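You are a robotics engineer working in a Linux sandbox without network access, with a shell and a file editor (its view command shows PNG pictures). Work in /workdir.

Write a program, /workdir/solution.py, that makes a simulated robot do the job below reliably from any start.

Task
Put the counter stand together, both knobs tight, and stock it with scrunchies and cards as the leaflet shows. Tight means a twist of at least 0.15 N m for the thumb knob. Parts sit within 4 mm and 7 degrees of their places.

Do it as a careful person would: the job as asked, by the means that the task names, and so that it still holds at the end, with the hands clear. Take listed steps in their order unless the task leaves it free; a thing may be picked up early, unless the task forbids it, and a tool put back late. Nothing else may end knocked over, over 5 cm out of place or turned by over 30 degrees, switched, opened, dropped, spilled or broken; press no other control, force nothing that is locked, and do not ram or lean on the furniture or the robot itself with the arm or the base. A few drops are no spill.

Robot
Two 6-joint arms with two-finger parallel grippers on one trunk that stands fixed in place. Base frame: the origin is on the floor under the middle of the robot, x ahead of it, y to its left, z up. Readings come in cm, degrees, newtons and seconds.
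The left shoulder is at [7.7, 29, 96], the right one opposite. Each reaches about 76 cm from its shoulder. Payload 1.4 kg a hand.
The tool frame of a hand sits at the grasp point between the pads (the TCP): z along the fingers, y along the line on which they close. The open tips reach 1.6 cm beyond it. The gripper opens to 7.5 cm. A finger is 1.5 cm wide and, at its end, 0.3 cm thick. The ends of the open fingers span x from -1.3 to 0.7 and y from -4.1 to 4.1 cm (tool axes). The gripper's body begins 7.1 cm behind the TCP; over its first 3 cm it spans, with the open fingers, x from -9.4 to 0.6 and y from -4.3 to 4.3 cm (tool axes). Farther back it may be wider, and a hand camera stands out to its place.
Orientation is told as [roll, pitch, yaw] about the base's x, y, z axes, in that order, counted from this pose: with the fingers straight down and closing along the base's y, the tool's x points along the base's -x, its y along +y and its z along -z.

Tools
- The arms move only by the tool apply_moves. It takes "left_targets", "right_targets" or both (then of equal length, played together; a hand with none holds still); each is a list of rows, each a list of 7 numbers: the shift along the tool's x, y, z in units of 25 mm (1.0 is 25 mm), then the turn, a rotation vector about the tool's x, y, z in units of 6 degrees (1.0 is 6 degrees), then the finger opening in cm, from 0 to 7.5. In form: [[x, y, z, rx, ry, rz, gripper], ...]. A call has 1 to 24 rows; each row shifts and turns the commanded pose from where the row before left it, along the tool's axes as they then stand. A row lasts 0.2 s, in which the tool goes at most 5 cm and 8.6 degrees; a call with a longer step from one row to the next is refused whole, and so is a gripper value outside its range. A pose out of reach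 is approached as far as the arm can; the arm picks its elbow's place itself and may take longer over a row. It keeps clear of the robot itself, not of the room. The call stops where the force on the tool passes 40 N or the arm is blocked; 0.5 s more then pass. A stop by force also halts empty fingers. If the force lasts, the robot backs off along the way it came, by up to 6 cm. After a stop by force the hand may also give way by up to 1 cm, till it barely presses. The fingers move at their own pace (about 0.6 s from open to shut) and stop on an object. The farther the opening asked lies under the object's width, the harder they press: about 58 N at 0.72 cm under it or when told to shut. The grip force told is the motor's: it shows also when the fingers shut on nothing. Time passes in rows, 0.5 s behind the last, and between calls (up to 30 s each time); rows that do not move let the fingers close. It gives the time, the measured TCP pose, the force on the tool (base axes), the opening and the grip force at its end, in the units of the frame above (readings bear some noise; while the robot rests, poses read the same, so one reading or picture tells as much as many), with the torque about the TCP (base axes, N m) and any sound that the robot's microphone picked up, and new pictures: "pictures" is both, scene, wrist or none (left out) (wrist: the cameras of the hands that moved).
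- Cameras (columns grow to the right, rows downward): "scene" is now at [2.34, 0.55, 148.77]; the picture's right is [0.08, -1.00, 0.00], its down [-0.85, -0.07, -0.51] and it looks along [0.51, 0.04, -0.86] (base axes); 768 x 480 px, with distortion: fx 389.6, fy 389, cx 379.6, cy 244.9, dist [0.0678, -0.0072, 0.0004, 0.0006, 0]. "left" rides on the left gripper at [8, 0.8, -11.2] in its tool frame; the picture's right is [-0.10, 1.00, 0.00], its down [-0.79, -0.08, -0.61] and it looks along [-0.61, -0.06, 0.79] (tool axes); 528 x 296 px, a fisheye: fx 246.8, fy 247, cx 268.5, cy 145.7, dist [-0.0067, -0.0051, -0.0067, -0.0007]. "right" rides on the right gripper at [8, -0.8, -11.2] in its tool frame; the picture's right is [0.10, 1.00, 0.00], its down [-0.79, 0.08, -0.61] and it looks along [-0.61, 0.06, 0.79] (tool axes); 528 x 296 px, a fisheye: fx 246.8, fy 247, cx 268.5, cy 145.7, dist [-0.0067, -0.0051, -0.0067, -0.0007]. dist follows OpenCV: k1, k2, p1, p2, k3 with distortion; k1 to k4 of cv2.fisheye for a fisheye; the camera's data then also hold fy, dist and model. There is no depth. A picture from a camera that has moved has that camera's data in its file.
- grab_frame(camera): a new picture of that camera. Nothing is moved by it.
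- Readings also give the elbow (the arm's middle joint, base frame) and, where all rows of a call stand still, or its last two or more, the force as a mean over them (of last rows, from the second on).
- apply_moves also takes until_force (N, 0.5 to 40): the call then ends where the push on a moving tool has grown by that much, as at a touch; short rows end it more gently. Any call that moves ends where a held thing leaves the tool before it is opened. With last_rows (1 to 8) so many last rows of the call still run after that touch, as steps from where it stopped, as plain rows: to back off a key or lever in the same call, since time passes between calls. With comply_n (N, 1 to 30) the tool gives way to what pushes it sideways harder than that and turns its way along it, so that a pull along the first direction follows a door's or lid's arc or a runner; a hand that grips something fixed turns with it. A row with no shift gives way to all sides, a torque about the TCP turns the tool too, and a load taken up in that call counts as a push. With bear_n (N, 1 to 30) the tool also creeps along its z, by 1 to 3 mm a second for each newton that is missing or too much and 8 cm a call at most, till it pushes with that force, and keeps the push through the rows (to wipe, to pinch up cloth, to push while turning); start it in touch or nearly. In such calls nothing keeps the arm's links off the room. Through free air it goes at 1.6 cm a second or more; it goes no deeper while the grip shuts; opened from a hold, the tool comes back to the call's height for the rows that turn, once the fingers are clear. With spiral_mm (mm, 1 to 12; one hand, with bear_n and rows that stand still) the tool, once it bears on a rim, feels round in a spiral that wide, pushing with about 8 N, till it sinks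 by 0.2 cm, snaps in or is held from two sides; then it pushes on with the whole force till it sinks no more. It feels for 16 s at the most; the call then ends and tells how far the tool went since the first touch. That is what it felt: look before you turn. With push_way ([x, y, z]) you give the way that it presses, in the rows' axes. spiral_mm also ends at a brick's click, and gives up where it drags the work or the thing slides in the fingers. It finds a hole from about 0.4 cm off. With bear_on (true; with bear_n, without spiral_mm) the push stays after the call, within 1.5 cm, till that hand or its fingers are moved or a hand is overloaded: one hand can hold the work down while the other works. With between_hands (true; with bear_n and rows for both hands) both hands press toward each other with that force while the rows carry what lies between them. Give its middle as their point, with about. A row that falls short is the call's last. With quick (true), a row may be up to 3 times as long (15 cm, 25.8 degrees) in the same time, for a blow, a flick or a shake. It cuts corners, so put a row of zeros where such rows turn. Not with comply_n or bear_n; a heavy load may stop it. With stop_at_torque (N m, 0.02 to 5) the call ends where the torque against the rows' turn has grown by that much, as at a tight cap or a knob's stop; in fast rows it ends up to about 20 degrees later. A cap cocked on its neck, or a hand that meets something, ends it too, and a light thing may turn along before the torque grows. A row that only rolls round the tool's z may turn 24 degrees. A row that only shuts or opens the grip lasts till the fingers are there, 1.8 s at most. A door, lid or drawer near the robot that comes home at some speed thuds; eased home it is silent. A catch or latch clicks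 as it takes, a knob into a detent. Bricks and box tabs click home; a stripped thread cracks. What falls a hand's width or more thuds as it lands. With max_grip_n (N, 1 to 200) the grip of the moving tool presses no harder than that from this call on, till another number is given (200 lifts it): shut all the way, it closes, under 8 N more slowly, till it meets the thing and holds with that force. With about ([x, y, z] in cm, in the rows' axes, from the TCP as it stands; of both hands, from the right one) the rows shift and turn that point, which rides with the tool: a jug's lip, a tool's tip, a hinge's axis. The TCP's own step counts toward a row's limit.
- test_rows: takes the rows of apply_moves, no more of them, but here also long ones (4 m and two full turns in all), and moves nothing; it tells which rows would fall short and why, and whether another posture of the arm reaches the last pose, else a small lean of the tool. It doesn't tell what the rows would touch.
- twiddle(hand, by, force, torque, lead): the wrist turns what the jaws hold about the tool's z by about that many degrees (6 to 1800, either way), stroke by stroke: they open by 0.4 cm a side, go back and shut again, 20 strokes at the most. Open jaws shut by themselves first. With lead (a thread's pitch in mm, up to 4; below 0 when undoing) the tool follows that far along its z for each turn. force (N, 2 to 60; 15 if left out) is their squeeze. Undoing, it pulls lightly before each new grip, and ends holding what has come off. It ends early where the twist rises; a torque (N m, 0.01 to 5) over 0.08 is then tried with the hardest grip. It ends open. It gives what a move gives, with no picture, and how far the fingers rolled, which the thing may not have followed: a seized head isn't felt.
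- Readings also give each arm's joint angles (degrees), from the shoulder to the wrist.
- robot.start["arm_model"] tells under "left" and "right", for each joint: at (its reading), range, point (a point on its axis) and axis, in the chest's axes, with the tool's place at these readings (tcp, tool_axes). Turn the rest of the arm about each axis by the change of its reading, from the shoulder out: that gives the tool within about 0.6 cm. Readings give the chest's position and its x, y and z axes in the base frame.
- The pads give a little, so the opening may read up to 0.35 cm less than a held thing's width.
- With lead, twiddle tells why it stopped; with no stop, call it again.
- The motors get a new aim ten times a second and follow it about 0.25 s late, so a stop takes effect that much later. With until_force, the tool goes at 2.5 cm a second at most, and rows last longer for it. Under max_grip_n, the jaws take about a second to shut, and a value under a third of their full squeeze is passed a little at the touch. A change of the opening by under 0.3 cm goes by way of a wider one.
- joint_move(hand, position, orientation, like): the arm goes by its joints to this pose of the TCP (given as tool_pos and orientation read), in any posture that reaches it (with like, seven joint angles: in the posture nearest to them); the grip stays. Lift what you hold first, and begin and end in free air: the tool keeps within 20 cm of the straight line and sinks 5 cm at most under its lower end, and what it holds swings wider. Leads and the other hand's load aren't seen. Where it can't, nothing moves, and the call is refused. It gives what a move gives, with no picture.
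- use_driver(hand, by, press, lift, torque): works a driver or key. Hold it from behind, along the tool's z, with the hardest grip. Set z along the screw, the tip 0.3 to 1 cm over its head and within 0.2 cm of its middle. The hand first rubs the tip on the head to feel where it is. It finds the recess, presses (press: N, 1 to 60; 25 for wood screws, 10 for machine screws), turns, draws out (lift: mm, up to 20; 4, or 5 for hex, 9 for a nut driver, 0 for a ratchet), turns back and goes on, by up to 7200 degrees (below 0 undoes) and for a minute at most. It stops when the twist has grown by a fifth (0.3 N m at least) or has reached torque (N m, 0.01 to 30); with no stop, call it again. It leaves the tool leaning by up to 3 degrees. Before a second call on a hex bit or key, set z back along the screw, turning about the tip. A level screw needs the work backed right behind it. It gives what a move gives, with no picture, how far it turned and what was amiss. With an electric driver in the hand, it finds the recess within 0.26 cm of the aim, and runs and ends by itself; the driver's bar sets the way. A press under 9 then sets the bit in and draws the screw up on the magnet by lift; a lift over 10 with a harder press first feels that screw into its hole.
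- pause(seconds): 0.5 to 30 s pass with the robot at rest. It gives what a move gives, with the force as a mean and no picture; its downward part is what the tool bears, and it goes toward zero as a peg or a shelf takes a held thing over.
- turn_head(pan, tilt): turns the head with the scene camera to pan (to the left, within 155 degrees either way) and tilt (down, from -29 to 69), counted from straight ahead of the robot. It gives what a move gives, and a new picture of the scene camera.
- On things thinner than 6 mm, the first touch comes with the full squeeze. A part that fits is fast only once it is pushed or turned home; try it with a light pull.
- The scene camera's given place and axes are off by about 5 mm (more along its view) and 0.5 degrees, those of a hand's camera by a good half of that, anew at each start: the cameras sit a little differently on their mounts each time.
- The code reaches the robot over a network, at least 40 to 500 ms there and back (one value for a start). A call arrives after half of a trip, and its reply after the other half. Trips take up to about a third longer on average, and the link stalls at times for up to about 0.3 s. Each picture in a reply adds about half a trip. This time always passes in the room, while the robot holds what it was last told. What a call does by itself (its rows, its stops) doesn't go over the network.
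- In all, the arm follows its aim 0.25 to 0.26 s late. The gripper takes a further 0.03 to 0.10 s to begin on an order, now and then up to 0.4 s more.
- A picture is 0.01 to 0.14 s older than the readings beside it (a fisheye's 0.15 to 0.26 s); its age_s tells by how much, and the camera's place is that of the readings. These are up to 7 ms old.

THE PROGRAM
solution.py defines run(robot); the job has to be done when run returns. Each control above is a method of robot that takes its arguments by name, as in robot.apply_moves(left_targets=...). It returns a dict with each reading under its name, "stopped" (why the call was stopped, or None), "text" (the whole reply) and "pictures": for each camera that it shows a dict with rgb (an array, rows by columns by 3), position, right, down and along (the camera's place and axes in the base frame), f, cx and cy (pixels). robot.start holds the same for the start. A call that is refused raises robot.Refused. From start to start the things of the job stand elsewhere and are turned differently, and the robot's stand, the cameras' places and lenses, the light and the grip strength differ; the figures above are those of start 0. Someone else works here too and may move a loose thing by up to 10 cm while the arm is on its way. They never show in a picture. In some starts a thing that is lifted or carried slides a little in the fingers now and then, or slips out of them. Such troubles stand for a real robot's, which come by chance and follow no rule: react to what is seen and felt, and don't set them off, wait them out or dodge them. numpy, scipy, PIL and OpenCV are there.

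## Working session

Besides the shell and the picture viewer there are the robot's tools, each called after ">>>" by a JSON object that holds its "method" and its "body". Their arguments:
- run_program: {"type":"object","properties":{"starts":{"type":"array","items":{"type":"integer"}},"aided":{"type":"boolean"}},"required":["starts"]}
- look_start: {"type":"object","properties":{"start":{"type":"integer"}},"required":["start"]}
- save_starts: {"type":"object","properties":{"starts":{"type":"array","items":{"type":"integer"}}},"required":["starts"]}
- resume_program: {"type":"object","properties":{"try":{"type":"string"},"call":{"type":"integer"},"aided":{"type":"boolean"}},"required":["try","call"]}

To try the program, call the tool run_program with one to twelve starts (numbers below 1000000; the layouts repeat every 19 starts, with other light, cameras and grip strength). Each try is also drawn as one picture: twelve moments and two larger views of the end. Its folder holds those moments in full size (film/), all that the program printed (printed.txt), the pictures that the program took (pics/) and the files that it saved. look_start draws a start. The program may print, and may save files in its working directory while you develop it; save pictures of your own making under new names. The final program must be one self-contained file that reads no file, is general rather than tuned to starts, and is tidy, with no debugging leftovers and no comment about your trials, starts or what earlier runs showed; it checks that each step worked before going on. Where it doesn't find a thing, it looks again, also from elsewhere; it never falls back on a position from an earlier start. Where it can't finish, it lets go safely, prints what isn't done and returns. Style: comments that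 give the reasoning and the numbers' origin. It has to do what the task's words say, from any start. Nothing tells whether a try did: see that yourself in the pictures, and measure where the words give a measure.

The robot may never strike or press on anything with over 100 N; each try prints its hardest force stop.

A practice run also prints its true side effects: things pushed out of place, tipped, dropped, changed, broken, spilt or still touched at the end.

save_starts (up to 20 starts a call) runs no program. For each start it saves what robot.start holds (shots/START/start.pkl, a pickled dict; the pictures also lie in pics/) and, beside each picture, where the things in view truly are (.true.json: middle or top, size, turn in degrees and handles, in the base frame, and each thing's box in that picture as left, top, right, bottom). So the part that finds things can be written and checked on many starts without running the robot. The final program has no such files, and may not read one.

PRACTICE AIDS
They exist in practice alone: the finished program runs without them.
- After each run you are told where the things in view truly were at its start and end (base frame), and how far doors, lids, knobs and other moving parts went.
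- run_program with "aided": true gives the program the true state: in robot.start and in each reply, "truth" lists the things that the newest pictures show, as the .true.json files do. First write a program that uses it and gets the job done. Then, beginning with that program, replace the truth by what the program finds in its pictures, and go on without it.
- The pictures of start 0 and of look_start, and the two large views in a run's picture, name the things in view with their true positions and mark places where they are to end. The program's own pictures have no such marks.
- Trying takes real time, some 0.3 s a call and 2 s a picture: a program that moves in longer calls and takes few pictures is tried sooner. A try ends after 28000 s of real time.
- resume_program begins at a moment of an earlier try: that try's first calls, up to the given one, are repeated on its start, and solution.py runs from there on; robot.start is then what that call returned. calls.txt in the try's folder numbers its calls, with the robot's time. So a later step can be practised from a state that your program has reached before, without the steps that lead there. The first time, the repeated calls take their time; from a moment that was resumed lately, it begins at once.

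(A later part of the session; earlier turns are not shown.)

>>> {"method": "run_program", "body": {"starts": [298,255,129,282,272,201,289,268,243,292,130,121], "aided": true}}

```text
start 298: the program ran to its end; ended at 1294 s after 672 calls; force stops 0; side effects: none; picture: runs/058_start298/film.png
truly, at the start (base frame, cm): stand plinth middle [56.9, 2.8, 75.3], turned -92.0 degrees; stand upright middle [30.5, 21.2, 74.8], turned 100.0 degrees; scrunchie post middle [45.6, 24.4, 78.4], turned -59.0 degrees; stand upright middle [39.0, 22.3, 74.8], turned 95.0 degrees; scrunchie post middle [47.5, 15.3, 78.4], turned -110.0 degrees; hook rail middle [31.6, -4.8, 75.3], turned -71.0 degrees; header card middle [52.7, -30.1, 77.6], turned -95.0 degrees; hang card middle [43.7, -33.6, 78.8], turned -95.0 degrees; hang card middle [37.8, -24.7, 78.8], turned -95.0 degrees; hang card middle [37.1, -33.0, 78.8], turned -95.0 degrees; hang card middle [44.4, -25.2, 78.8], turned -95.0 degrees; stand scrunchie middle [50.4, 39.3, 74.7], turned -82.0 degrees; stand scrunchie middle [40.9, 40.1, 74.7], turned -173.0 degrees; stand scrunchie middle [67.8, 29.8, 74.7], turned 26.0 degrees; stand scrunchie middle [39.7, 52.0, 74.7], turned -35.0 degrees; stand scrunchie middle [51.1, 48.6, 74.7], turned -78.0 degrees
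truly, at the end (base frame, cm): stand plinth middle [63.6, 0.2, 75.3], turned -76.0 degrees; stand upright middle [63.5, 12.0, 83.4], turned 14.0 degrees; scrunchie post middle [57.5, 16.8, 79.2], turned -60.0 degrees; stand upright middle [34.2, 16.7, 74.8], turned -61.0 degrees; scrunchie post middle [66.1, -17.3, 79.2], turned -127.0 degrees; hook rail middle [37.5, -8.1, 75.3], turned -70.0 degrees; header card middle [52.7, -30.1, 77.6], turned -95.0 degrees; hang card middle [43.7, -33.6, 78.8], turned -95.0 degrees; hang card middle [37.8, -24.7, 78.8], turned -95.0 degrees; hang card middle [37.1, -33.0, 78.8], turned -95.0 degrees; hang card middle [44.4, -25.2, 78.8], turned -95.0 degrees; stand scrunchie middle [50.4, 39.3, 74.7], turned -82.0 degrees; stand scrunchie middle [40.9, 40.1, 74.7], turned -173.0 degrees; stand scrunchie middle [67.8, 29.8, 74.7], turned 26.0 degrees; stand scrunchie middle [39.7, 52.0, 74.7], turned -35.0 degrees; stand scrunchie middle [51.1, 48.6, 74.7], turned -78.0 degrees
Setback: the right white upright does not go in.
Setback: the left arm does not reach.
Setback: the left arm does not reach.
Setback: the right white upright does not go in.
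Setback: the right white upright does not go in.
Not done: right white upright, left purple scrunchie, right teal scrunchie, left pink scrunchie, right yellow scrunchie, left white scrunchie, right white scrunchie, rail, left pink knob, right pink knob, header, orange card, green card, red card, blue card.

start 255: the program ran to its end; ended at 1795 s after 950 calls; force stops 0; side effects: none; picture: runs/058_start255/film.png
truly, at the start (base frame, cm): stand plinth middle [51.8, -1.0, 75.3], turned -84.0 degrees; stand upright middle [23.3, 12.6, 74.8], turned 91.0 degrees; scrunchie post middle [39.6, 16.7, 78.4], turned -109.0 degrees; stand upright middle [32.9, 13.8, 74.8], turned 96.0 degrees; scrunchie post middle [41.6, 10.0, 78.4], turned -92.0 degrees; hook rail middle [33.3, -10.0, 75.3], turned -90.0 degrees; header card middle [49.6, -36.9, 77.6], turned -103.0 degrees; hang card middle [40.3, -39.1, 78.8], turned -103.0 degrees; hang card middle [35.7, -29.4, 78.8], turned -103.0 degrees; hang card middle [33.8, -37.6, 78.8], turned -103.0 degrees; hang card middle [42.1, -30.9, 78.8], turned -103.0 degrees; stand scrunchie middle [50.5, 44.7, 74.7], turned -4.0 degrees; stand scrunchie middle [29.6, 28.0, 74.7], turned 32.0 degrees; stand scrunchie middle [62.7, 29.0, 74.7], turned 112.0 degrees; stand scrunchie middle [36.1, 47.6, 74.7], turned 64.0 degrees; stand scrunchie middle [67.5, 39.9, 74.7], turned -25.0 degrees
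truly, at the end (base frame, cm): stand plinth middle [39.8, 2.2, 75.3], turned -86.0 degrees; stand upright middle [41.8, 13.9, 83.4], turned 1.0 degrees; scrunchie post middle [36.9, 19.7, 79.2], turned -100.0 degrees; stand upright middle [43.4, -9.1, 83.4], turned -89.0 degrees; scrunchie post middle [39.2, -15.5, 79.2], turned -123.0 degrees; hook rail middle [40.0, 2.3, 90.9], turned -86.0 degrees; header card middle [42.6, 2.4, 94.2], turned -86.0 degrees; hang card middle [38.0, 10.1, 87.9], turned -86.0 degrees; hang card middle [38.4, 4.8, 87.9], turned -86.0 degrees; hang card middle [38.9, -0.3, 87.9], turned -87.0 degrees; hang card middle [39.1, -5.5, 87.9], turned -86.0 degrees; stand scrunchie middle [36.9, 19.6, 77.3], turned -45.0 degrees; stand scrunchie middle [36.9, 19.7, 78.7], turned 23.0 degrees; stand scrunchie middle [39.2, -15.3, 80.1], turned 84.0 degrees; stand scrunchie middle [39.3, -15.5, 77.3], turned 8.0 degrees; stand scrunchie middle [39.3, -15.3, 78.7], turned -66.0 degrees
The left pink knob is tight at 0.34 N m.
The right pink knob is tight at 0.27 N m.
The stand is built and stocked.

start 129: the program ran to its end; ended at 2100 s after 1067 calls; force stops 0; side effects: none; picture: runs/058_start129/film.png
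truly, at the start (base frame, cm): stand plinth middle [63.8, 13.1, 75.3], turned -88.0 degrees; stand upright middle [36.2, 21.5, 74.8], turned 98.0 degrees; scrunchie post middle [54.3, 25.8, 78.4], turned -59.0 degrees; stand upright middle [44.7, 23.3, 74.8], turned 89.0 degrees; scrunchie post middle [53.0, 9.4, 78.4], turned -87.0 degrees; hook rail middle [42.1, -2.4, 75.3], turned -88.0 degrees; header card middle [68.4, -31.6, 77.6], turned -114.0 degrees; hang card middle [58.8, -31.9, 78.8], turned -114.0 degrees; hang card middle [56.2, -21.5, 78.8], turned -114.0 degrees; hang card middle [52.8, -29.2, 78.8], turned -114.0 degrees; hang card middle [62.2, -24.2, 78.8], turned -114.0 degrees; stand scrunchie middle [55.2, 43.5, 74.7], turned -65.0 degrees; stand scrunchie middle [37.7, 35.7, 74.7], turned -25.0 degrees; stand scrunchie middle [67.9, 43.6, 74.7], turned 6.0 degrees; stand scrunchie middle [47.8, 52.9, 74.7], turned -53.0 degrees; stand scrunchie middle [74.6, 59.0, 74.7], turned 5.0 degrees
truly, at the end (base frame, cm): stand plinth middle [40.6, 1.7, 75.3], turned -88.0 degrees; stand upright middle [43.0, 13.2, 83.4], turned -1.0 degrees; scrunchie post middle [38.3, 19.2, 79.2], turned -77.0 degrees; stand upright middle [43.7, -9.7, 83.4], turned -1.0 degrees; scrunchie post middle [39.3, -15.9, 79.2], turned -101.0 degrees; hook rail middle [40.7, 1.7, 90.9], turned -88.0 degrees; header card middle [43.4, 1.7, 94.2], turned -88.0 degrees; hang card middle [59.3, -32.3, 78.8], turned -116.0 degrees; hang card middle [57.4, -26.5, 76.2], turned 157.0 degrees; hang card middle [53.2, -29.6, 78.8], turned -116.0 degrees; hang card middle [62.9, -25.0, 78.8], turned -116.0 degrees; stand scrunchie middle [38.4, 19.2, 77.3], turned -107.0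 degrees; stand scrunchie middle [38.4, 19.3, 78.7], turned -83.0 degrees; stand scrunchie middle [38.6, 19.2, 80.1], turned -21.0 degrees; stand scrunchie middle [39.3, -16.0, 77.3], turned -111.0 degrees; stand scrunchie middle [39.1, -15.7, 78.7], turned -27.0 degrees
Setback: the pink knob is not where it was.
The left pink knob is tight at 0.32 N m.
The right pink knob is tight at 0.32 N m.
Setback: the orange card was missed by the fingers.
Setback: the orange card was missed by the fingers.
Setback: the orange card was missed by the fingers.
Setback: the orange card was missed by the fingers.
Setback: the orange card was missed by the fingers.
Not done: orange card, green card, red card, blue card.

start 282: the program ran to its end; ended at 1704 s after 1051 calls; force stops 0; side effects: none; picture: runs/058_start282/film.png
truly, at the start (base frame, cm): stand plinth middle [64.5, -5.6, 75.3], turned -92.0 degrees; stand upright middle [33.5, 4.1, 74.8], turned 97.0 degrees; scrunchie post middle [54.3, 7.3, 78.4], turned -97.0 degrees; stand upright middle [44.6, 9.4, 74.8], turned 97.0 degrees; scrunchie post middle [49.6, -3.2, 78.4], turned -61.0 degrees; hook rail middle [41.9, -19.6, 75.3], turned -87.0 degrees; header card middle [69.6, -43.2, 77.6], turned -105.0 degrees; hang card middle [60.2, -45.1, 78.8], turned -105.0 degrees; hang card middle [56.0, -35.3, 78.8], turned -105.0 degrees; hang card middle [53.8, -43.4, 78.8], turned -105.0 degrees; hang card middle [62.3, -37.0, 78.8], turned -105.0 degrees; stand scrunchie middle [58.6, 30.4, 74.7], turned 115.0 degrees; stand scrunchie middle [45.9, 28.5, 74.7], turned 168.0 degrees; stand scrunchie middle [73.4, 25.6, 74.7], turned -55.0 degrees; stand scrunchie middle [68.9,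 41.0, 74.7], turned -155.0 degrees; stand scrunchie middle [44.0, 40.6, 74.7], turned 54.0 degrees
truly, at the end (base frame, cm): stand plinth middle [40.2, 1.1, 75.3], turned -92.0 degrees; stand upright middle [43.4, 12.5, 83.4], turned -4.0 degrees; scrunchie post middle [39.0, 18.8, 79.2], turned -88.0 degrees; stand upright middle [42.6, -10.4, 83.4], turned -4.0 degrees; scrunchie post middle [37.8, -16.4, 79.2], turned -81.0 degrees; hook rail middle [40.4, 1.1, 90.9], turned -92.0 degrees; header card middle [43.2, 1.0, 94.2], turned -92.0 degrees; hang card middle [39.1, 9.0, 87.9], turned -92.0 degrees; hang card middle [39.2, 3.8, 87.9], turned -90.0 degrees; hang card middle [38.9, -1.4, 87.9], turned -91.0 degrees; hang card middle [38.8, -6.6, 87.9], turned -92.0 degrees; stand scrunchie middle [39.1, 18.7, 77.3], turned 83.0 degrees; stand scrunchie middle [39.0, 18.6, 78.7], turned 138.0 degrees; stand scrunchie middle [38.1, -16.4, 80.1], turned -80.0 degrees; stand scrunchie middle [37.8, -16.4, 77.3], turned 159.0 degrees; stand scrunchie middle [37.9, -16.4, 78.7], turned 7.0 degrees
The left pink knob is tight at 0.26 N m.
The right pink knob is tight at 0.29 N m.
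The stand is built and stocked.

start 272: the program ran to its end; ended at 1673 s after 972 calls; force stops 0; side effects: none; picture: runs/058_start272/film.png
truly, at the start (base frame, cm): stand plinth middle [53.3, 9.9, 75.3], turned -89.0 degrees; stand upright middle [31.1, 28.4, 74.8], turned 75.0 degrees; scrunchie post middle [43.4, 25.2, 78.4], turned -92.0 degrees; stand upright middle [38.4, 29.0, 74.8], turned 97.0 degrees; scrunchie post middle [39.5, 15.4, 78.4], turned -98.0 degrees; hook rail middle [39.3, -1.0, 75.3], turned -85.0 degrees; header card middle [61.0, -26.9, 77.6], turned -83.0 degrees; hang card middle [52.9, -32.1, 78.8], turned -83.0 degrees; hang card middle [45.4, -24.5, 78.8], turned -83.0 degrees; hang card middle [46.3, -32.8, 78.8], turned -83.0 degrees; hang card middle [51.9, -23.7, 78.8], turned -83.0 degrees; stand scrunchie middle [54.4, 40.1, 74.7], turned -156.0 degrees; stand scrunchie middle [30.2, 42.7, 74.7], turned 144.0 degrees; stand scrunchie middle [49.5, 53.8, 74.7], turned 90.0 degrees; stand scrunchie middle [30.4, 52.6, 74.7], turned -149.0 degrees; stand scrunchie middle [65.2, 47.5, 74.7], turned -175.0 degrees
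truly, at the end (base frame, cm): stand plinth middle [39.5, 4.4, 75.3], turned -89.0 degrees; stand upright middle [42.4, -7.0, 83.4], turned -2.0 degrees; scrunchie post middle [37.9, -13.2, 79.2], turned -137.0 degrees; stand upright middle [42.1, 16.0, 83.4], turned -1.0 degrees; scrunchie post middle [37.4, 22.0, 79.2], turned -90.0 degrees; hook rail middle [39.6, 4.5, 90.9], turned -89.0 degrees; header card middle [42.4, 4.5, 94.2], turned -89.0 degrees; hang card middle [38.1, 12.3, 87.9], turned -89.0 degrees; hang card middle [38.1, 7.1, 87.9], turned -89.0 degrees; hang card middle [38.3, 1.9, 87.9], turned -89.0 degrees; hang card middle [38.3, -3.3, 87.9], turned -89.0 degrees; stand scrunchie middle [37.5, 22.0, 77.3], turned 174.0 degrees; stand scrunchie middle [37.6, 22.1, 78.7], turned 68.0 degrees; stand scrunchie middle [37.5, 21.9, 80.1], turned 31.0 degrees; stand scrunchie middle [38.0, -13.1, 77.3], turned 91.0 degrees; stand scrunchie middle [38.2, -13.2, 78.7], turned 142.0 degrees
The left pink knob is tight at 0.26 N m.
The right pink knob is tight at 0.29 N m.
The stand is built and stocked.

start 201: the program ran to its end; ended at 1911 s after 983 calls; force stops 0; side effects: none; picture: runs/058_start201/film.png
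truly, at the start (base frame, cm): stand plinth middle [58.8, -0.4, 75.3], turned -92.0 degrees; stand upright middle [31.7, 17.4, 74.8], turned 87.0 degrees; scrunchie post middle [45.8, 17.8, 78.4], turned -91.0 degrees; stand upright middle [38.5, 16.1, 74.8], turned 106.0 degrees; scrunchie post middle [47.7, 3.7, 78.4], turned -94.0 degrees; hook rail middle [40.6, -9.7, 75.3], turned -90.0 degrees; header card middle [57.7, -32.9, 77.6], turned -87.0 degrees; hang card middle [49.4, -37.6, 78.8], turned -87.0 degrees; hang card middle [42.3, -29.6, 78.8], turned -87.0 degrees; hang card middle [42.8, -38.0, 78.8], turned -87.0 degrees; hang card middle [48.9, -29.2, 78.8], turned -87.0 degrees; stand scrunchie middle [39.9, 30.2, 74.7], turned 70.0 degrees; stand scrunchie middle [64.8, 26.3, 74.7], turned 3.0 degrees; stand scrunchie middle [71.3, 41.8, 74.7], turned 74.0 degrees; stand scrunchie middle [36.9, 45.4, 74.7], turned -39.0 degrees; stand scrunchie middle [54.4, 48.5, 74.7], turned -121.0 degrees
truly, at the end (base frame, cm): stand plinth middle [40.8, 3.1, 75.3], turned -90.0 degrees; stand upright middle [43.6, 14.6, 83.4], turned -3.0 degrees; scrunchie post middle [39.1, 20.7, 79.2], turned -91.0 degrees; stand upright middle [43.6, -8.4, 83.4], turned -3.0 degrees; scrunchie post middle [39.1, -14.5, 79.2], turned -114.0 degrees; hook rail middle [40.9, 3.2, 90.9], turned -90.0 degrees; header card middle [43.6, 3.1, 94.2], turned -90.0 degrees; hang card middle [39.5, 11.0, 87.9], turned -90.0 degrees; hang card middle [39.5, 5.8, 87.9], turned -91.0 degrees; hang card middle [39.6, 0.5, 87.9], turned -90.0 degrees; hang card middle [39.3, -4.6, 87.9], turned -90.0 degrees; stand scrunchie middle [39.1, 21.0, 77.3], turned 23.0 degrees;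 stand scrunchie middle [39.2, 20.7, 78.7], turned -15.0 degrees; stand scrunchie middle [39.1, -14.5, 80.1], turned 31.0 degrees; stand scrunchie middle [39.4, -14.5, 77.3], turned -101.0 degrees; stand scrunchie middle [39.2, -14.7, 78.7], turned -169.0 degrees
The left pink knob is tight at 0.29 N m.
The right pink knob is tight at 0.32 N m.
The stand is built and stocked.

start 289: the program ran to its end; ended at 1708 s after 989 calls; force stops 0; side effects: none; picture: runs/058_start289/film.png
truly, at the start (base frame, cm): stand plinth middle [54.0, 4.5, 75.3], turned -93.0 degrees; stand upright middle [25.3, 19.3, 74.8], turned 73.0 degrees; scrunchie post middle [43.8, 23.8, 78.4], turned -94.0 degrees; stand upright middle [31.9, 22.5, 74.8], turned 92.0 degrees; scrunchie post middle [43.1, 16.4, 78.4], turned -73.0 degrees; hook rail middle [32.2, -5.5, 75.3], turned -124.0 degrees; header card middle [59.5, -29.1, 77.6], turned -75.0 degrees; hang card middle [52.2, -35.4, 78.8], turned -75.0 degrees; hang card middle [43.7, -29.0, 78.8], turned -75.0 degrees; hang card middle [45.8, -37.1, 78.8], turned -75.0 degrees; hang card middle [50.1, -27.3, 78.8], turned -75.0 degrees; stand scrunchie middle [63.7, 54.0, 74.7], turned -54.0 degrees; stand scrunchie middle [53.0, 43.1, 74.7], turned 10.0 degrees; stand scrunchie middle [43.6, 35.5, 74.7], turned -14.0 degrees; stand scrunchie middle [27.4, 49.1, 74.7], turned -57.0 degrees; stand scrunchie middle [55.0, 33.5, 74.7], turned -137.0 degrees
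truly, at the end (base frame, cm): stand plinth middle [41.2, 1.7, 75.3], turned -92.0 degrees; stand upright middle [43.6, -9.8, 83.4], turned -5.0 degrees; scrunchie post middle [39.9, 19.3, 79.2], turned -99.0 degrees; stand upright middle [44.3, 13.1, 83.4], turned -5.0 degrees; scrunchie post middle [38.8, -15.8, 79.2], turned -103.0 degrees; hook rail middle [41.3, 1.7, 90.9], turned -92.0 degrees; header card middle [44.1, 1.6, 94.2], turned -92.0 degrees; hang card middle [40.1, 9.6, 87.9], turned -92.0 degrees; hang card middle [39.8, 4.4, 87.9], turned -92.0 degrees; hang card middle [39.6, -0.8, 87.9], turned -92.0 degrees; hang card middle [39.7, -6.0, 87.9], turned -91.0 degrees; stand scrunchie middle [39.8, 19.5, 77.3], turned -100.0 degrees; stand scrunchie middle [40.1, 19.1, 78.7], turned -36.0 degrees; stand scrunchie middle [38.9, -15.8, 80.1], turned -60.0 degrees; stand scrunchie middle [38.9, -15.8, 77.3], turned -70.0 degrees; stand scrunchie middle [38.9, -15.7, 78.7], turned -169.0 degrees
Setback: the white upright is not where it was.
The left pink knob is tight at 0.27 N m.
The right pink knob is tight at 0.33 N m.
The stand is built and stocked.

start 268: the program ran to its end; ended at 1737 s after 1026 calls; force stops 0; side effects: none; picture: runs/058_start268/film.png
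truly, at the start (base frame, cm): stand plinth middle [58.5, 2.9, 75.3], turned -91.0 degrees; stand upright middle [34.8, 21.4, 74.8], turned 108.0 degrees; scrunchie post middle [48.4, 18.4, 78.4], turned -80.0 degrees; stand upright middle [42.7, 19.6, 74.8], turned 81.0 degrees; scrunchie post middle [49.3, 8.5, 78.4], turned -81.0 degrees; hook rail middle [43.8, -7.4, 75.3], turned -89.0 degrees; header card middle [56.9, -30.8, 77.6], turned -89.0 degrees; hang card middle [48.4, -35.1, 78.8], turned -89.0 degrees; hang card middle [41.6, -26.9, 78.8], turned -89.0 degrees; hang card middle [41.8, -35.3, 78.8], turned -89.0 degrees; hang card middle [48.2, -26.7, 78.8], turned -89.0 degrees; stand scrunchie middle [56.2, 52.5, 74.7], turned -40.0 degrees; stand scrunchie middle [38.3, 36.2, 74.7], turned -157.0 degrees; stand scrunchie middle [71.6, 34.3, 74.7], turned -112.0 degrees; stand scrunchie middle [46.5, 48.5, 74.7], turned -1.0 degrees; stand scrunchie middle [73.7, 47.8, 74.7], turned -117.0 degrees
truly, at the end (base frame, cm): stand plinth middle [42.1, 1.8, 75.3], turned -90.0 degrees; stand upright middle [44.8, 13.3, 83.4], turned -2.0 degrees; scrunchie post middle [40.2, 19.4, 79.2], turned -90.0 degrees; stand upright middle [44.9, -9.6, 83.4], turned -2.0 degrees; scrunchie post middle [40.3, -15.8, 79.2], turned -105.0 degrees; hook rail middle [42.2, 1.8, 90.9], turned -90.0 degrees; header card middle [45.1, 1.8, 94.2], turned -90.0 degrees; hang card middle [40.7, 9.6, 87.9], turned -90.0 degrees; hang card middle [40.8, 4.5, 87.9], turned -89.0 degrees; hang card middle [40.7, -0.8, 87.9], turned -90.0 degrees; hang card middle [40.8, -5.9, 87.9], turned -90.0 degrees; stand scrunchie middle [40.4, 19.4, 77.3], turned -100.0 degrees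; stand scrunchie middle [40.3, 19.3, 78.7], turned 159.0 degrees; stand scrunchie middle [40.6, -15.9, 80.1], turned -141.0 degrees; stand scrunchie middle [40.5, -15.9, 77.3], turned -61.0 degrees; stand scrunchie middle [40.7, -15.9, 78.7], turned -149.0 degrees
The left pink knob is tight at 0.30 N m.
The right pink knob is tight at 0.29 N m.
The stand is built and stocked.

start 243: the program ran to its end; ended at 1845 s after 1076 calls; force stops 0; side effects: none; picture: runs/058_start243/film.png
truly, at the start (base frame, cm): stand plinth middle [63.8, 13.0, 75.3], turned -88.0 degrees; stand upright middle [36.2, 21.4, 74.8], turned 98.0 degrees; scrunchie post middle [54.3, 25.7, 78.4], turned -59.0 degrees; stand upright middle [44.7, 23.3, 74.8], turned 89.0 degrees; scrunchie post middle [53.0, 9.4, 78.4], turned -87.0 degrees; hook rail middle [42.1, -2.5, 75.3], turned -88.0 degrees; header card middle [68.4, -31.7, 77.6], turned -114.0 degrees; hang card middle [58.8, -31.9, 78.8], turned -114.0 degrees; hang card middle [56.2, -21.5, 78.8], turned -114.0 degrees; hang card middle [52.7, -29.2, 78.8], turned -114.0 degrees; hang card middle [62.2, -24.3, 78.8], turned -114.0 degrees; stand scrunchie middle [55.3, 43.5, 74.7], turned -65.0 degrees; stand scrunchie middle [37.7, 35.6, 74.7], turned -25.0 degrees; stand scrunchie middle [67.9, 43.6, 74.7], turned 6.0 degrees; stand scrunchie middle [47.8, 52.9, 74.7], turned -53.0 degrees; stand scrunchie middle [74.6, 59.0, 74.7], turned 5.0 degrees
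truly, at the end (base frame, cm): stand plinth middle [39.9, 2.6, 75.3], turned -89.0 degrees; stand upright middle [42.6, 14.0, 83.4], turned 0.0 degrees; scrunchie post middle [38.0, 20.1, 79.2], turned -83.0 degrees; stand upright middle [42.8, -8.9, 83.4], turned -2.0 degrees; scrunchie post middle [38.3, -15.0, 79.2], turned -79.0 degrees; hook rail middle [40.1, 2.5, 90.9], turned -89.0 degrees; header card middle [42.9, 2.5, 94.2], turned -89.0 degrees; hang card middle [38.5, 10.3, 87.9], turned -90.0 degrees; hang card middle [38.6, 5.1, 87.9], turned -87.0 degrees; hang card middle [38.5, -0.1, 87.9], turned -90.0 degrees; hang card middle [38.7, -5.3, 87.9], turned -90.0 degrees; stand scrunchie middle [38.1, 20.1, 77.3], turned -92.0 degrees; stand scrunchie middle [38.3, 19.9, 78.7], turned -84.0 degrees; stand scrunchie middle [38.4, 20.0, 80.1], turned -22.0 degrees; stand scrunchie middle [38.3, -14.8, 77.3], turned -112.0 degrees; stand scrunchie middle [38.5, -15.0, 78.7], turned -56.0 degrees
Setback: the left arm does not reach.
The left pink knob is tight at 0.37 N m.
The right pink knob is tight at 0.27 N m.
The stand is built and stocked.

start 292: the program ran to its end; ended at 1955 s after 1046 calls; force stops 0; side effects: none; picture: runs/058_start292/film.png
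truly, at the start (base frame, cm): stand plinth middle [64.0, -0.6, 75.3], turned -83.0 degrees; stand upright middle [37.7, 11.5, 74.8], turned 95.0 degrees; scrunchie post middle [53.1, 4.8, 78.4], turned -126.0 degrees; stand upright middle [42.5, 13.7, 74.8], turned 93.0 degrees; scrunchie post middle [48.5, 10.4, 78.4], turned -111.0 degrees; hook rail middle [45.1, -10.1, 75.3], turned -91.0 degrees; header card middle [65.6, -33.4, 77.6], turned -91.0 degrees; hang card middle [56.9, -37.4, 78.8], turned -91.0 degrees; hang card middle [50.4, -28.9, 78.8], turned -91.0 degrees; hang card middle [50.3, -37.3, 78.8], turned -91.0 degrees; hang card middle [57.0, -29.0, 78.8], turned -91.0 degrees; stand scrunchie middle [45.7, 37.8, 74.7], turned -81.0 degrees; stand scrunchie middle [40.3, 28.7, 74.7], turned 80.0 degrees; stand scrunchie middle [67.6, 37.2, 74.7], turned 36.0 degrees; stand scrunchie middle [39.1, 46.9, 74.7], turned 151.0 degrees; stand scrunchie middle [54.0, 47.2, 74.7], turned 134.0 degrees
truly, at the end (base frame, cm): stand plinth middle [41.7, 2.6, 75.3], turned -86.0 degrees; stand upright middle [43.6, 14.3, 83.4], turned 2.0 degrees; scrunchie post middle [41.2, -15.1, 79.2], turned -137.0 degrees; stand upright middle [45.4, -8.5, 83.4], turned 2.0 degrees; scrunchie post middle [38.6, 20.0, 79.2], turned -89.0 degrees; hook rail middle [41.8, 2.7, 90.9], turned -86.0 degrees; header card middle [44.3, 2.8, 94.2], turned -86.0 degrees; hang card middle [40.0, 10.4, 87.9], turned -86.0 degrees; hang card middle [40.3, 5.1, 87.9], turned -84.0 degrees; hang card middle [40.8, 0.0, 87.9], turned -86.0 degrees; hang card middle [40.9, -5.1, 87.9], turned -85.0 degrees; stand scrunchie middle [38.4, 20.1, 77.3], turned -138.0 degrees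; stand scrunchie middle [38.6, 19.9, 78.7], turned 67.0 degrees; stand scrunchie middle [41.4, -15.2, 80.1], turned 9.0 degrees; stand scrunchie middle [41.2, -15.0, 77.3], turned 93.0 degrees; stand scrunchie middle [41.4, -15.1, 78.7], turned 92.0 degrees
The left pink knob is tight at 0.29 N m.
The right pink knob is tight at 0.28 N m.
The stand is built and stocked.

start 130: the program ran to its end; ended at 2099 s after 1026 calls; force stops 0; side effects: none; picture: runs/058_start130/film.png
truly, at the start (base frame, cm): stand plinth middle [64.5, -5.6, 75.3], turned -92.0 degrees; stand upright middle [33.5, 4.1, 74.8], turned 97.0 degrees; scrunchie post middle [54.3, 7.3, 78.4], turned -97.0 degrees; stand upright middle [44.6, 9.4, 74.8], turned 97.0 degrees; scrunchie post middle [49.6, -3.2, 78.4], turned -61.0 degrees; hook rail middle [41.9, -19.6, 75.3], turned -87.0 degrees; header card middle [69.6, -43.2, 77.6], turned -105.0 degrees; hang card middle [60.2, -45.1, 78.8], turned -105.0 degrees; hang card middle [56.0, -35.3, 78.8], turned -105.0 degrees; hang card middle [53.8, -43.4, 78.8], turned -105.0 degrees; hang card middle [62.3, -37.0, 78.8], turned -105.0 degrees; stand scrunchie middle [58.6, 30.4, 74.7], turned 115.0 degrees; stand scrunchie middle [45.9, 28.5, 74.7], turned 168.0 degrees; stand scrunchie middle [73.4, 25.6, 74.7], turned -55.0 degrees; stand scrunchie middle [68.9, 41.0, 74.7], turned -155.0 degrees; stand scrunchie middle [44.0, 40.6, 74.7], turned 54.0 degrees
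truly, at the end (base frame, cm): stand plinth middle [40.4, 1.2, 75.3], turned -91.0 degrees; stand upright middle [43.4, 12.7, 83.4], turned -4.0 degrees; scrunchie post middle [39.0, 18.9, 79.2], turned -88.0 degrees; stand upright middle [42.9, -10.3, 83.4], turned -4.0 degrees; scrunchie post middle [38.1, -16.3, 79.2], turned -80.0 degrees; hook rail middle [40.5, 1.3, 90.9], turned -92.0 degrees; header card middle [43.2, 1.2, 94.2], turned -92.0 degrees; hang card middle [39.4, 9.1, 87.9], turned -92.0 degrees; hang card middle [39.2, 3.9, 87.9], turned -92.0 degrees; hang card middle [39.1, -1.2, 87.9], turned -92.0 degrees; hang card middle [39.0, -6.4, 87.9], turned -92.0 degrees; stand scrunchie middle [38.9, 18.7, 77.3], turned 84.0 degrees; stand scrunchie middle [39.0, 18.7, 78.7], turned 138.0 degrees; stand scrunchie middle [38.4, -16.5, 80.1], turned -68.0 degrees; stand scrunchie middle [38.1, -16.2, 77.3], turned 158.0 degrees; stand scrunchie middle [38.2, -16.2, 78.7], turned 6.0 degrees
The left pink knob is tight at 0.31 N m.
The right pink knob is tight at 0.27 N m.
The stand is built and stocked.

start 121: the program ran to its end; ended at 1688 s after 868 calls; force stops 0; side effects: none; picture: runs/058_start121/film.png
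truly, at the start (base frame, cm): stand plinth middle [64.0, -0.6, 75.3], turned -83.0 degrees; stand upright middle [37.7, 11.5, 74.8], turned 95.0 degrees; scrunchie post middle [53.1, 4.8, 78.4], turned -126.0 degrees; stand upright middle [42.5, 13.7, 74.8], turned 93.0 degrees; scrunchie post middle [48.5, 10.4, 78.4], turned -111.0 degrees; hook rail middle [45.1, -10.1, 75.3], turned -91.0 degrees; header card middle [65.6, -33.4, 77.6], turned -91.0 degrees; hang card middle [56.9, -37.4, 78.8], turned -91.0 degrees; hang card middle [50.4, -28.9, 78.8], turned -91.0 degrees; hang card middle [50.3, -37.3, 78.8], turned -91.0 degrees; hang card middle [57.0, -29.0, 78.8], turned -91.0 degrees; stand scrunchie middle [45.7, 37.8, 74.7], turned -81.0 degrees; stand scrunchie middle [40.3, 28.7, 74.7], turned 80.0 degrees; stand scrunchie middle [67.6, 37.2, 74.7], turned 36.0 degrees; stand scrunchie middle [39.1, 46.9, 74.7], turned 151.0 degrees; stand scrunchie middle [54.0, 47.2, 74.7], turned 134.0 degrees
truly, at the end (base frame, cm): stand plinth middle [41.6, 2.5, 75.3], turned -85.0 degrees; stand upright middle [43.5, 14.2, 83.4], turned 2.0 degrees; scrunchie post middle [41.3, -15.1, 79.2], turned -137.0 degrees; stand upright middle [45.3, -8.7, 83.4], turned 2.0 degrees; scrunchie post middle [38.4, 19.9, 79.2], turned -94.0 degrees; hook rail middle [41.8, 2.5, 90.9], turned -85.0 degrees; header card middle [44.4, 2.7, 94.2], turned -85.0 degrees; hang card middle [48.9, -35.4, 78.8], turned -115.0 degrees; hang card middle [47.1, -25.4, 78.8], turned -115.0 degrees; hang card middle [43.6, -32.9, 78.8], turned -115.0 degrees; hang card middle [53.1, -28.2, 78.8], turned -115.0 degrees; stand scrunchie middle [38.2, 19.9, 77.3], turned -138.0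 degrees; stand scrunchie middle [38.5, 19.8, 78.7], turned 69.0 degrees; stand scrunchie middle [41.3, -15.1, 80.1], turned 10.0 degrees; stand scrunchie middle [41.1, -15.3, 77.3], turned 93.0 degrees; stand scrunchie middle [41.3, -15.0, 78.7], turned 92.0 degrees
The left pink knob is tight at 0.33 N m.
The right pink knob is tight at 0.28 N m.
Setback: no free way for the right arm.
Setback: no free way for the right arm.
Setback: no free way for the right arm.
Setback: no free way for the right arm.
Setback: no free way for the right arm.
Not done: orange card, green card, red card, blue card.
```

```bash
cd /workdir/dev; grep -n "CHECKPOINT" /workdir/runs/058_start121/debug.txt | tail -8; tail -45 /workdir/runs/058_start121/debug.txt | cut -c1-230
```

```text
98:[816 1579s] CHECKPOINT header
103:[828 1604s] CHECKPOINT presented
110:[864 1677s] CHECKPOINT orange card
112:[865 1677s] CHECKPOINT orange card
114:[866 1677s] CHECKPOINT orange card
116:[867 1677s] CHECKPOINT orange card
118:[868 1677s] CHECKPOINT orange card
120:[868 1677s] CHECKPOINT end
[603 1205s] CHECKPOINT right pink knob
[612 1224s] stroke right 26 0.0
[613 1224s] knob [-0.15 -0.21  2.33]
[619 1236s] knob [-0.   -0.1   1.57]
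[621 1241s] knob [-0.02 -0.11  1.53]
[625 1252s]   rehearsed [ 0.03 -0.05 -0.05] 0.0 -0.06
[626 1255s]   pecked 0 [ 0.02 -0.05 -0.31]
[629 1262s] knob [-0.04  0.01  0.44]
[631 1265s] knob [-0.09 -0.13  0.51] pulled 0.98 0.93
[653 1302s] felt [0.14 0.11 0.13 0.16 0.14 0.11 0.1  0.08] [0.11 0.   0.14]
[667 1325s] felt [0.12 0.14 0.14 0.15 0.15 0.15 0.14 0.16] [-0.13 -0.08 -0.16]
[682 1350s] felt [0.12 0.14 0.12 0.16 0.17 0.13 0.13 0.1 ] [-0.07 -0.22 -0.05]
[696 1375s] felt [0.11 0.1  0.13 0.15 0.13 0.13 0.16 0.14] [-0.21 -0.2  -0.03]
[711 1400s] felt [0.09 0.1  0.13 0.13 0.13 0.11 0.13 0.14] [-0.09 -0.17 -0.08]
[725 1424s] felt [0.11 0.11 0.14 0.14 0.16 0.15 0.13 0.12] [-0.08 -0.15 -0.03]
[740 1449s] felt [0.12 0.11 0.12 0.13 0.15 0.15 0.16 0.14] [-0.16 -0.05 -0.04]
[754 1473s] felt [0.15 0.14 0.15 0.11 0.15 0.16 0.11 0.13] [-0.16 -0.2  -0.05]
[769 1498s] felt [0.11 0.12 0.12 0.13 0.15 0.11 0.12 0.13] [-0.14 -0.1  -0.08]
[783 1523s] felt [0.13 0.14 0.13 0.15 0.13 0.13 0.14 0.15] [-0.24 -0.2  -0.02]
[798 1548s] felt [0.15 0.13 0.1  0.12 0.13 0.15 0.13 0.1 ] [-0.21 -0.11 -0.1 ]
[809 1567s] felt [0.13 0.1  0.16 0.11 0.16 0.2  0.35 0.41] [ 0.07 -0.15 -0.1 ]
[816 1579s] CHECKPOINT header
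[816 1579s] present [ -6   1 -28] 8.15
[824 1599s] slid red card [-6.04  0.69] -28.0 [-0.   -0.04  0.31] [ 6.8 -1.8  4. ]
[828 1604s] rack [-0.28  0.07 -0.02  0.08  0.11  3.1 ] [([58.8, -35.5, 77.6], [74.6, 80.6], -115.0), ([49.0, -35.5, 78.8], [74.6, 83.1], -116.0), ([46.8, -25.4, 78.8], [74.6, 83.1], -115.0), ([43.3, -32.9, 78.8], [74.6, 83.1], -11
[828 1604s] present [0 0 0] 7.26
[828 1604s] CHECKPOINT presented
[842 1632s] header [ 0.    0.34  3.09  7.29  0.16 -0.09] [([44.5, 2.7, 97.4], [93.5, 101.2], -85.0)] [([41.8, 2.6, 90.9], [89.6, 92.3], -85.0)]
[845 1636s] header [ 0.09  0.56  2.8   7.68 -0.1  -0.04] [([44.5, 3.0, 97.1], [93.2, 101.0], -85.0)] [([41.8, 2.6, 90.9], [89.6, 92.3], -85.0)]
[851 1651s]   rehearsed [ 0.02 -0.03  0.14] 0.0 -0.04
[852 1654s]   pecked 0.0 [-0.01 -0.02 -0.54]
[856 1660s] header [-0.04 -0.1   0.06 -0.12  0.58 -0.11] [([44.4, 2.7, 94.3], [91.2, 97.3], -85.0)] [([41.7, 2.5, 90.9], [89.6, 92.3], -85.0)]
[860 1665s] header [-0.   -0.04 -0.01  0.57 -0.79 -0.21] [([44.4, 2.7, 94.2], [91.2, 97.2], -85.0)] [([41.8, 2.5, 90.9], [89.6, 92.3], -85.0)]
[864 1677s] CHECKPOINT orange card
[864 1677s] TROUBLE no free way for the right arm
[865 1677s] CHECKPOINT orange card
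[865 1677s] TROUBLE no free way for the right arm
[866 1677s] CHECKPOINT orange card
[866 1677s] TROUBLE no free way for the right arm
[867 1677s] CHECKPOINT orange card
[867 1677s] TROUBLE no free way for the right arm
[868 1677s] CHECKPOINT orange card
[868 1677s] TROUBLE no free way for the right arm
[868 1677s] CHECKPOINT end
[868 1677s] cpu 105.22
```

```bash
cd /workdir/dev; cat p70_hands.py
```

```text
# ---------------------------------------------------------------- taking and putting

class Grip:
    """A way to hold a thing: the tool's pose in the thing's axes, and how much it is disliked."""

    def __init__(self, at, width, opening, cost=0.0, force=200, relay=False):
        self.at, self.width, self.opening, self.cost, self.force = at, width, opening, cost, force
        self.relay = relay  # good only for moving the thing about the table


def pads(point, yaw, tilt, depth, roll=0.0):
    """The tool with the pads' middle line through a point, the tips `depth` cm beyond it."""
    return pose(point) @ tool_axes(yaw, tilt, roll) @ shift(0.15 + 0.25 * min(depth, 1.5), 0, depth - 1.55)


GRIPS = {
    "post": [Grip(pads((0, 0, 7.3), 0, tilt, 1.3), 1.6, 4.0, abs(tilt - 10) / 60) for tilt in range(-30, 76, 15)]
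    + [Grip(pads((0, 0, 7.3), 0, tilt, 0.5), 1.6, 3.6, 1.5) for tilt in (60, 70, 80, 90)],
    "upright": [Grip(pads((0, 0, height), 0, tilt, 0.5), 1.55, 3.6, abs(tilt - 80) / 20 + abs(height - 10) / 3)
                for tilt in (52, 60, 67, 75, 82, 90, 100, 110) for height in (7, 8.5, 10, 11.5, 13)],
    "scrunchie": [Grip(pads((0, 0, 0.7), 0, tilt, 0.25), 5.3, WIDE, abs(tilt - 20) / 40, 15)
                  for tilt in (-15, 0, 10, 20, 28, 35, 40)],
    "knob": [Grip(pads((0, 0, 1.4), 0, tilt, 1.0 - tilt / 60), 2.5, 4.4, abs(tilt - 14) / 3, 30, relay=tilt > 25)
             for tilt in (0, 14, 25, 35, 45)],
    "rail": [Grip(pads((0, y, 1.3), yaw, tilt, 0.85), 2.4, 4.2, abs(y) / 4 + abs(tilt) / 40)
             for y in (-5.2, 0, 5.2) for yaw in (-90, 90) for tilt in (-15, 0, 15, 30)]
    + [Grip(pads((0, 0, 2.4), yaw, tilt, 0.45), 1.2, 2.8, 12, relay=True)  # by its ridge
       for yaw in (-90, 90) for tilt in (0, 25)],
    "header": [Grip(pads((0, y, 5.0), 90, tilt, 1.0), 0.2, 2.2, abs(y) / 3)
               for y in (0, -3) for tilt in (25, 32, 40, 48)],
    "card": [Grip(pads((0, 0, 7.3), 0, tilt, 0.8), 4.4, 6.0, abs(tilt - 35) / 10, 20) for tilt in (20, 28, 35, 45, 55)]
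    + [Grip(pads((0, 0, height), 0, tilt, -0.2, roll), 4.4, 6.0, 12, 20, relay=roll > 0 or height < 7)  # as it lies
       for height in (1.2, 3.2, 5.3, 7.3) for tilt in range(48, 133, 14) for roll in (0, 180)],
}
for choices in GRIPS.values():  # between close neighbours the fingers open less
    choices += [Grip(grip.at, grip.width, grip.width + 0.8, grip.cost + 4, grip.force, grip.relay) for grip in choices]
SPINS = {"post": 24, "upright": 4, "scrunchie": 24, "knob": 24}


class Hands(Rig):
    def spins(self, thing):
        """The turns about its own axis that leave a thing as it was."""
        count = SPINS.get(thing.kind, 1)
        return np.array([turn(EZ, 360 * i / count) for i in range(count)])

    def costs(self, arm, thing, at, grips, back=3 * EZ):
        """How awkward each grip (rows) is at each spin (columns) of a thing's pose; inf if impossible."""
        tools = np.array([at @ self.spins(thing) @ grip.at for grip in grips])
        joints = arm.joints_for(np.array([tools, pose(back) @ tools]))
        leeway = arm.leeway(joints).min(0)
        gap, brushing = np.zeros(leeway.shape), np.zeros(leeway.shape, bool)
        low = sum((self.all(kind, "loose") for kind in ("upright", "scrunchie", "knob", "rail", "plinth", "rack")), [])
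        obstacles, firm = (self.solids([thing, *but]).near(at[None, :3, 3], 45) for but in ((), low))
        for opening in {grip.opening for grip in grips}:
            able = (leeway > 2) & np.array([[grip.opening == opening] for grip in grips])
            if able.any():
                gap[able] = np.minimum(arm.clearance(joints[0][able], obstacles, opening),
                                       arm.clearance(joints[1][able], obstacles, opening) - 0.3)
                able &= (gap > -0.4) & (gap < 0.1)
            if able.any():  # if need be, a finger may brush a low, loose thing
                brushing[able] = arm.clearance(joints[0][able], firm, opening) > 0.1
        awkward = 6 / np.maximum(leeway, 1) + 0.25 / np.maximum(gap, 0.01) + 0.3 * abs(joints[0, ..., 4:]).sum(-1)
        for tool in arm.dead_ends:
            awkward += 40 * (abs(pose(back) @ tools - tool) < (0.1, 0.1, 0.1, 1)).all((-1, -2))
        return np.where((gap > 0.1) | brushing, awkward + [[grip.cost / 2] for grip in grips], np.inf)

    def ways(self, thing, at, back=3 * EZ):
        """The least cost of holding a thing at a pose, for each arm (rows) and grip (columns)."""
        return np.array([self.costs(arm, thing, at, GRIPS[thing.kind], back).min(1) for arm in self.arms])

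    def ways_home(self, thing, at, back=3 * EZ):
        return np.where([grip.relay for grip in GRIPS[thing.kind]], np.inf, self.ways(thing, at, back))

    def best_spin(self, arm, at, back=3 * EZ):
        """The cost and the spin at which an arm best brings its load, as it holds it, to a pose."""
        grip = Grip(inv(arm.load.local), arm.hold.width, min(arm.hold.width + 1.2, WIDE))
        costs = self.costs(arm, arm.load, at, [grip], back)[0]
        return costs.min(), self.spins(arm.load)[costs.argmin()]

    def look(self, arms, *things):
        """Pictures from some hands (None is the head). Tells whether the last thing is there; None if it is hidden."""
        fits = []
        for arm in arms:
            view = self.view(arm)
            self.register(view, things)
            fits.append([self.observe(view, thing) for thing in things][-1])
        return any(fit.good for fit in fits) if max(fit.due for fit in fits) > 5 else None

    def close_in(self, arm, thing, at, opening, back=EZ, right_of_way=True):
        """Brings the open fingers round a thing, to the pose `at` in its axes."""
        arm.travel(pose(4 * back) @ thing.at @ at, opening, right_of_way)
        arm.way_out = 4 * back
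        for _ in range(3):
            before = thing.centre
            there = self.look([arm], thing)
            if not there and thing.state == "loose":  # a card seen edge on is there if its rack is
                there = self.look([arm, None], thing.parent or thing)
                if there is False:
                    raise self.lose(thing.parent or thing, "is not where it was")
            if norm((pose(2 * back) @ thing.at @ at - arm.at)[:3, 3]) < 0.4 and norm(thing.centre - before) < 0.3:
                break
            arm.line(pose(3 * back) @ thing.at @ at)
            arm.home_in(pose(2 * back) @ thing.at @ at, back, within=0.15)
        arm.line(thing.at @ at, 0.6)

    def pick(self, thing, onward):
        """Picks a thing up, in the way that is best together with the costs of its onward way."""
        costs = self.ways(thing, thing.at, 4 * EZ) + onward
        arm, grip = np.unravel_index(costs.argmin(), costs.shape)
        arm, grip = self.arms[arm], GRIPS[thing.kind][grip]
        spin = self.spins(thing)[self.costs(arm, thing, thing.at, [grip], 4 * EZ).argmin()]
        self.close_in(arm, thing, spin @ grip.at, grip.opening)
        if thing.kind == "card" and not thing.parent:  # it lies so low that the fingertips have to be on the table
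            arm.touch_down(shift(z=-0.3) @ thing.at @ grip.at)
        # The pads centre and square the thing; what is off in their own plane stays off.
        off = twist_to(thing.at @ spin @ grip.at, arm.at) * (1, 0, 1, 0, 1, 0)
        arm.grip(0, max_grip_n=grip.force)
        if abs(arm.width - grip.width) > 0.4 + 3 * thing.rough:
            arm.grip(grip.opening)
            arm.line(shift(z=4) @ arm.at)
            raise self.lose(thing, "was missed by the fingers")
        thing.local, thing.state, thing.fallen = inv(moved(grip.at, off)), "held", False
        arm.load, arm.hold = thing, grip
        thing.attach(arm.tool, thing.local, thing.jolt(0.1, 1.5) + spread(0.03, 0.5))
        arm.line(shift(z=3) @ arm.at)
        return arm

    def release(self, arm, base=None, back=3 * EZ):
        """Lets go of the load, on a part of the stand or on the table, and draws the hand back."""
        thing, arm.load = arm.load, None
        thing.state = "home" if base else "loose"
        thing.attach(base, inv(base.at) @ thing.at if base else thing.at, spread(0.15, 1.5))
        arm.grip(min(arm.width + 1.2, WIDE))
        arm.line(pose(back) @ arm.at)
        arm.way_out = None

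    def spots(self, thing, keep_out=Shape()):
        """Poses on the table where a thing has room all round, those nearest to the arms first."""
        grid = np.array(list(itertools.product(range(24, 70, 2), range(-70, 71, 2), [TABLE + 0.5])))
        reach = np.sort([norm((grid - arm.linkage.base[:3, 3])[:, :2]) for arm in self.arms], 0)
        corners = put(self.plinth.at, self.plinth.shape.corners())
        behind_the_stand = solid(None, np.r_[corners, corners + 60 * EX])
        obstacles, found = self.solids([thing]) + keep_out + behind_the_stand, []
        lying = shift(*-put(thing.rests[0], thing.middle)[:2]) @ thing.rests[0]
        for yaw in [0] if thing.round else range(-180, 180, 30):
            points = (grid[:, None] + put(turn(EZ, yaw) @ lying, thing.skin) * (1, 1, 0)).reshape(-1, 3)
            room = np.minimum(obstacles.gap(points), 1.5 - self.table.gap(points)).reshape(len(grid), -1).min(1)
            rank = np.where((room > 2.5) & (reach[0] < 62), reach.mean(0) - 5 * np.minimum(room, 5), np.inf)
            for _ in range(50 if thing.round else 8):
                best = rank.argmin()
                if rank[best] < np.inf:
                    found.append((rank[best], shift(*grid[best, :2], TABLE) @ turn(EZ, yaw) @ lying))
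                    rank[norm(grid - grid[best]) < (6 if thing.round else 11)] = np.inf
        return [at for _, at in sorted(found, key=lambda pair: pair[0])]

    def prospects(self, thing, spots, onward, handy=True):
        """For each spot, the cost of taking a thing on from there, if need be by way of handier spots."""
        there = np.reshape([self.ways(thing, at, 4 * EZ) for at in spots], (-1, *onward.shape))
        costs = np.where(handy, (there + onward).min((1, 2)), np.inf)
        for _ in range(2):
            onward = (there + costs[:, None, None] + 10).min(0, initial=np.inf)
            costs = np.minimum(costs, (there + onward).min((1, 2)))
        return costs

    def put_down(self, arm, spots):
        """Sets the load down at the first of some spots that the arm reaches."""
        thing = arm.load
        for at in spots:
            cost, spin = self.best_spin(arm, shift(z=0.3) @ at)
            if cost < np.inf:
                arm.travel(shift(z=3) @ at @ spin @ inv(thing.local))
                thing.loosen(thing.jolt(0.2, 3))
                self.look([arm], thing)
                tool = at @ spin @ inv(thing.local)
                arm.line(tool, 0.5)
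                # Far out the height may be a centimetre off, and a knob tips over if it drops that far.
                arm.touch_down(tool)
                self.release(arm)
                at = shift(*(thing.centre - put(at, thing.middle))[:2]) @ at
                thing.attach(None, at, thing.sliding(at, 0.3, 2))
                if self.observe(self.view(arm), thing).match < (0.7 if thing.round else 0.5):
                    self.study(thing)
                return
        raise Trouble(f"no room to put the {thing} down")

    def set_aside(self, thing, spots, prospects):
        """Moves a thing to that one of some spots which is best together with its prospects."""
        here = self.ways(thing, thing.at, 4 * EZ)
        there = [self.ways(thing, at, 4 * EZ) for at in spots]
        costs = np.array([(here + ways).min() for ways in there]) + prospects
        if not np.isfinite(costs).any():
            raise Trouble(f"no way to move the {thing}")
        self.put_down(self.pick(thing, there[costs.argmin()]), [spots[i] for i in costs.argsort()])

    def rake(self, ring):
        """Draws a scrunchie that is too far to grip nearer, with the shut fingertips in its hole."""
        arm = self.nearest(ring)
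        out, obstacles = unit((ring.centre - arm.linkage.base[:3, 3]) * (1, 1, 0)), self.solids([ring])
        strokes = [put(turn(EZ, aside), -8 * out) for aside in (0, 20, -20, 40, -40)]
        stroke = max(strokes, key=lambda way: min(obstacles.gap(ring.centre + np.outer((0.5, 1), way)).min(), 5))
        for short, tilt, roll in itertools.product((0.2, 0.6, 1, 1.5, 2), (40, 46, 52, 58), (90, -90)):
            tool = pads(ring.centre - short * out - 0.4 * EZ, heading(out), tilt, 0, roll)
            joints = arm.joints_for(np.array([tool, shift(z=4) @ tool, pose(stroke) @ tool]))
            if arm.leeway(joints).min() > 1 and arm.clearance(joints, obstacles, 0).min() > -0.1:
                self.close_in(arm, ring, inv(ring.at) @ tool, 0.3)
                arm.line(pose(stroke) @ arm.at, 0.5)
                arm.line(shift(z=4) @ arm.at)
                ring.attach(None, pose(0.9 * stroke) @ ring.at, ring.jolt(1.5, 1))
                if not self.look([arm], ring):
                    raise self.lose(ring, "did not come along")
                return
        raise Trouble(f"the {ring} is out of reach")

    def fetch(self, things, goal, back):
        """Brings one of some things to `back` short of a goal. Returns the arm and the spin there."""
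        for arm in self.arms:
            if arm.load and (arm.load not in things or self.best_spin(arm, goal, back)[0] == np.inf):
                self.put_down(arm, self.spots(arm.load))
        for _ in range(6):
            for arm in self.arms:
                if arm.load:
                    spin = self.best_spin(arm, goal, back)[1]
                    arm.travel(pose(back) @ goal @ spin @ inv(arm.load.local))
                    return arm, spin
            onward = self.ways_home(things[0], goal, back)
            costs = [(self.ways(thing, thing.at, 4 * EZ) + onward).min() for thing in things]
            if min(costs) < np.inf:
                self.pick(things[np.argmin(costs)], onward)
                continue
            costs = [self.ways(thing, thing.at, 4 * EZ).min() for thing in things]
            thing = things[np.argmin(costs)]
            if min(costs) == np.inf and thing.kind == "scrunchie":
                self.rake(thing)
            else:
                spots = self.spots(thing)
                self.set_aside(thing, spots, self.prospects(thing, spots, onward))
        raise Trouble(f"no way to bring the {things[0]} to its place")
```

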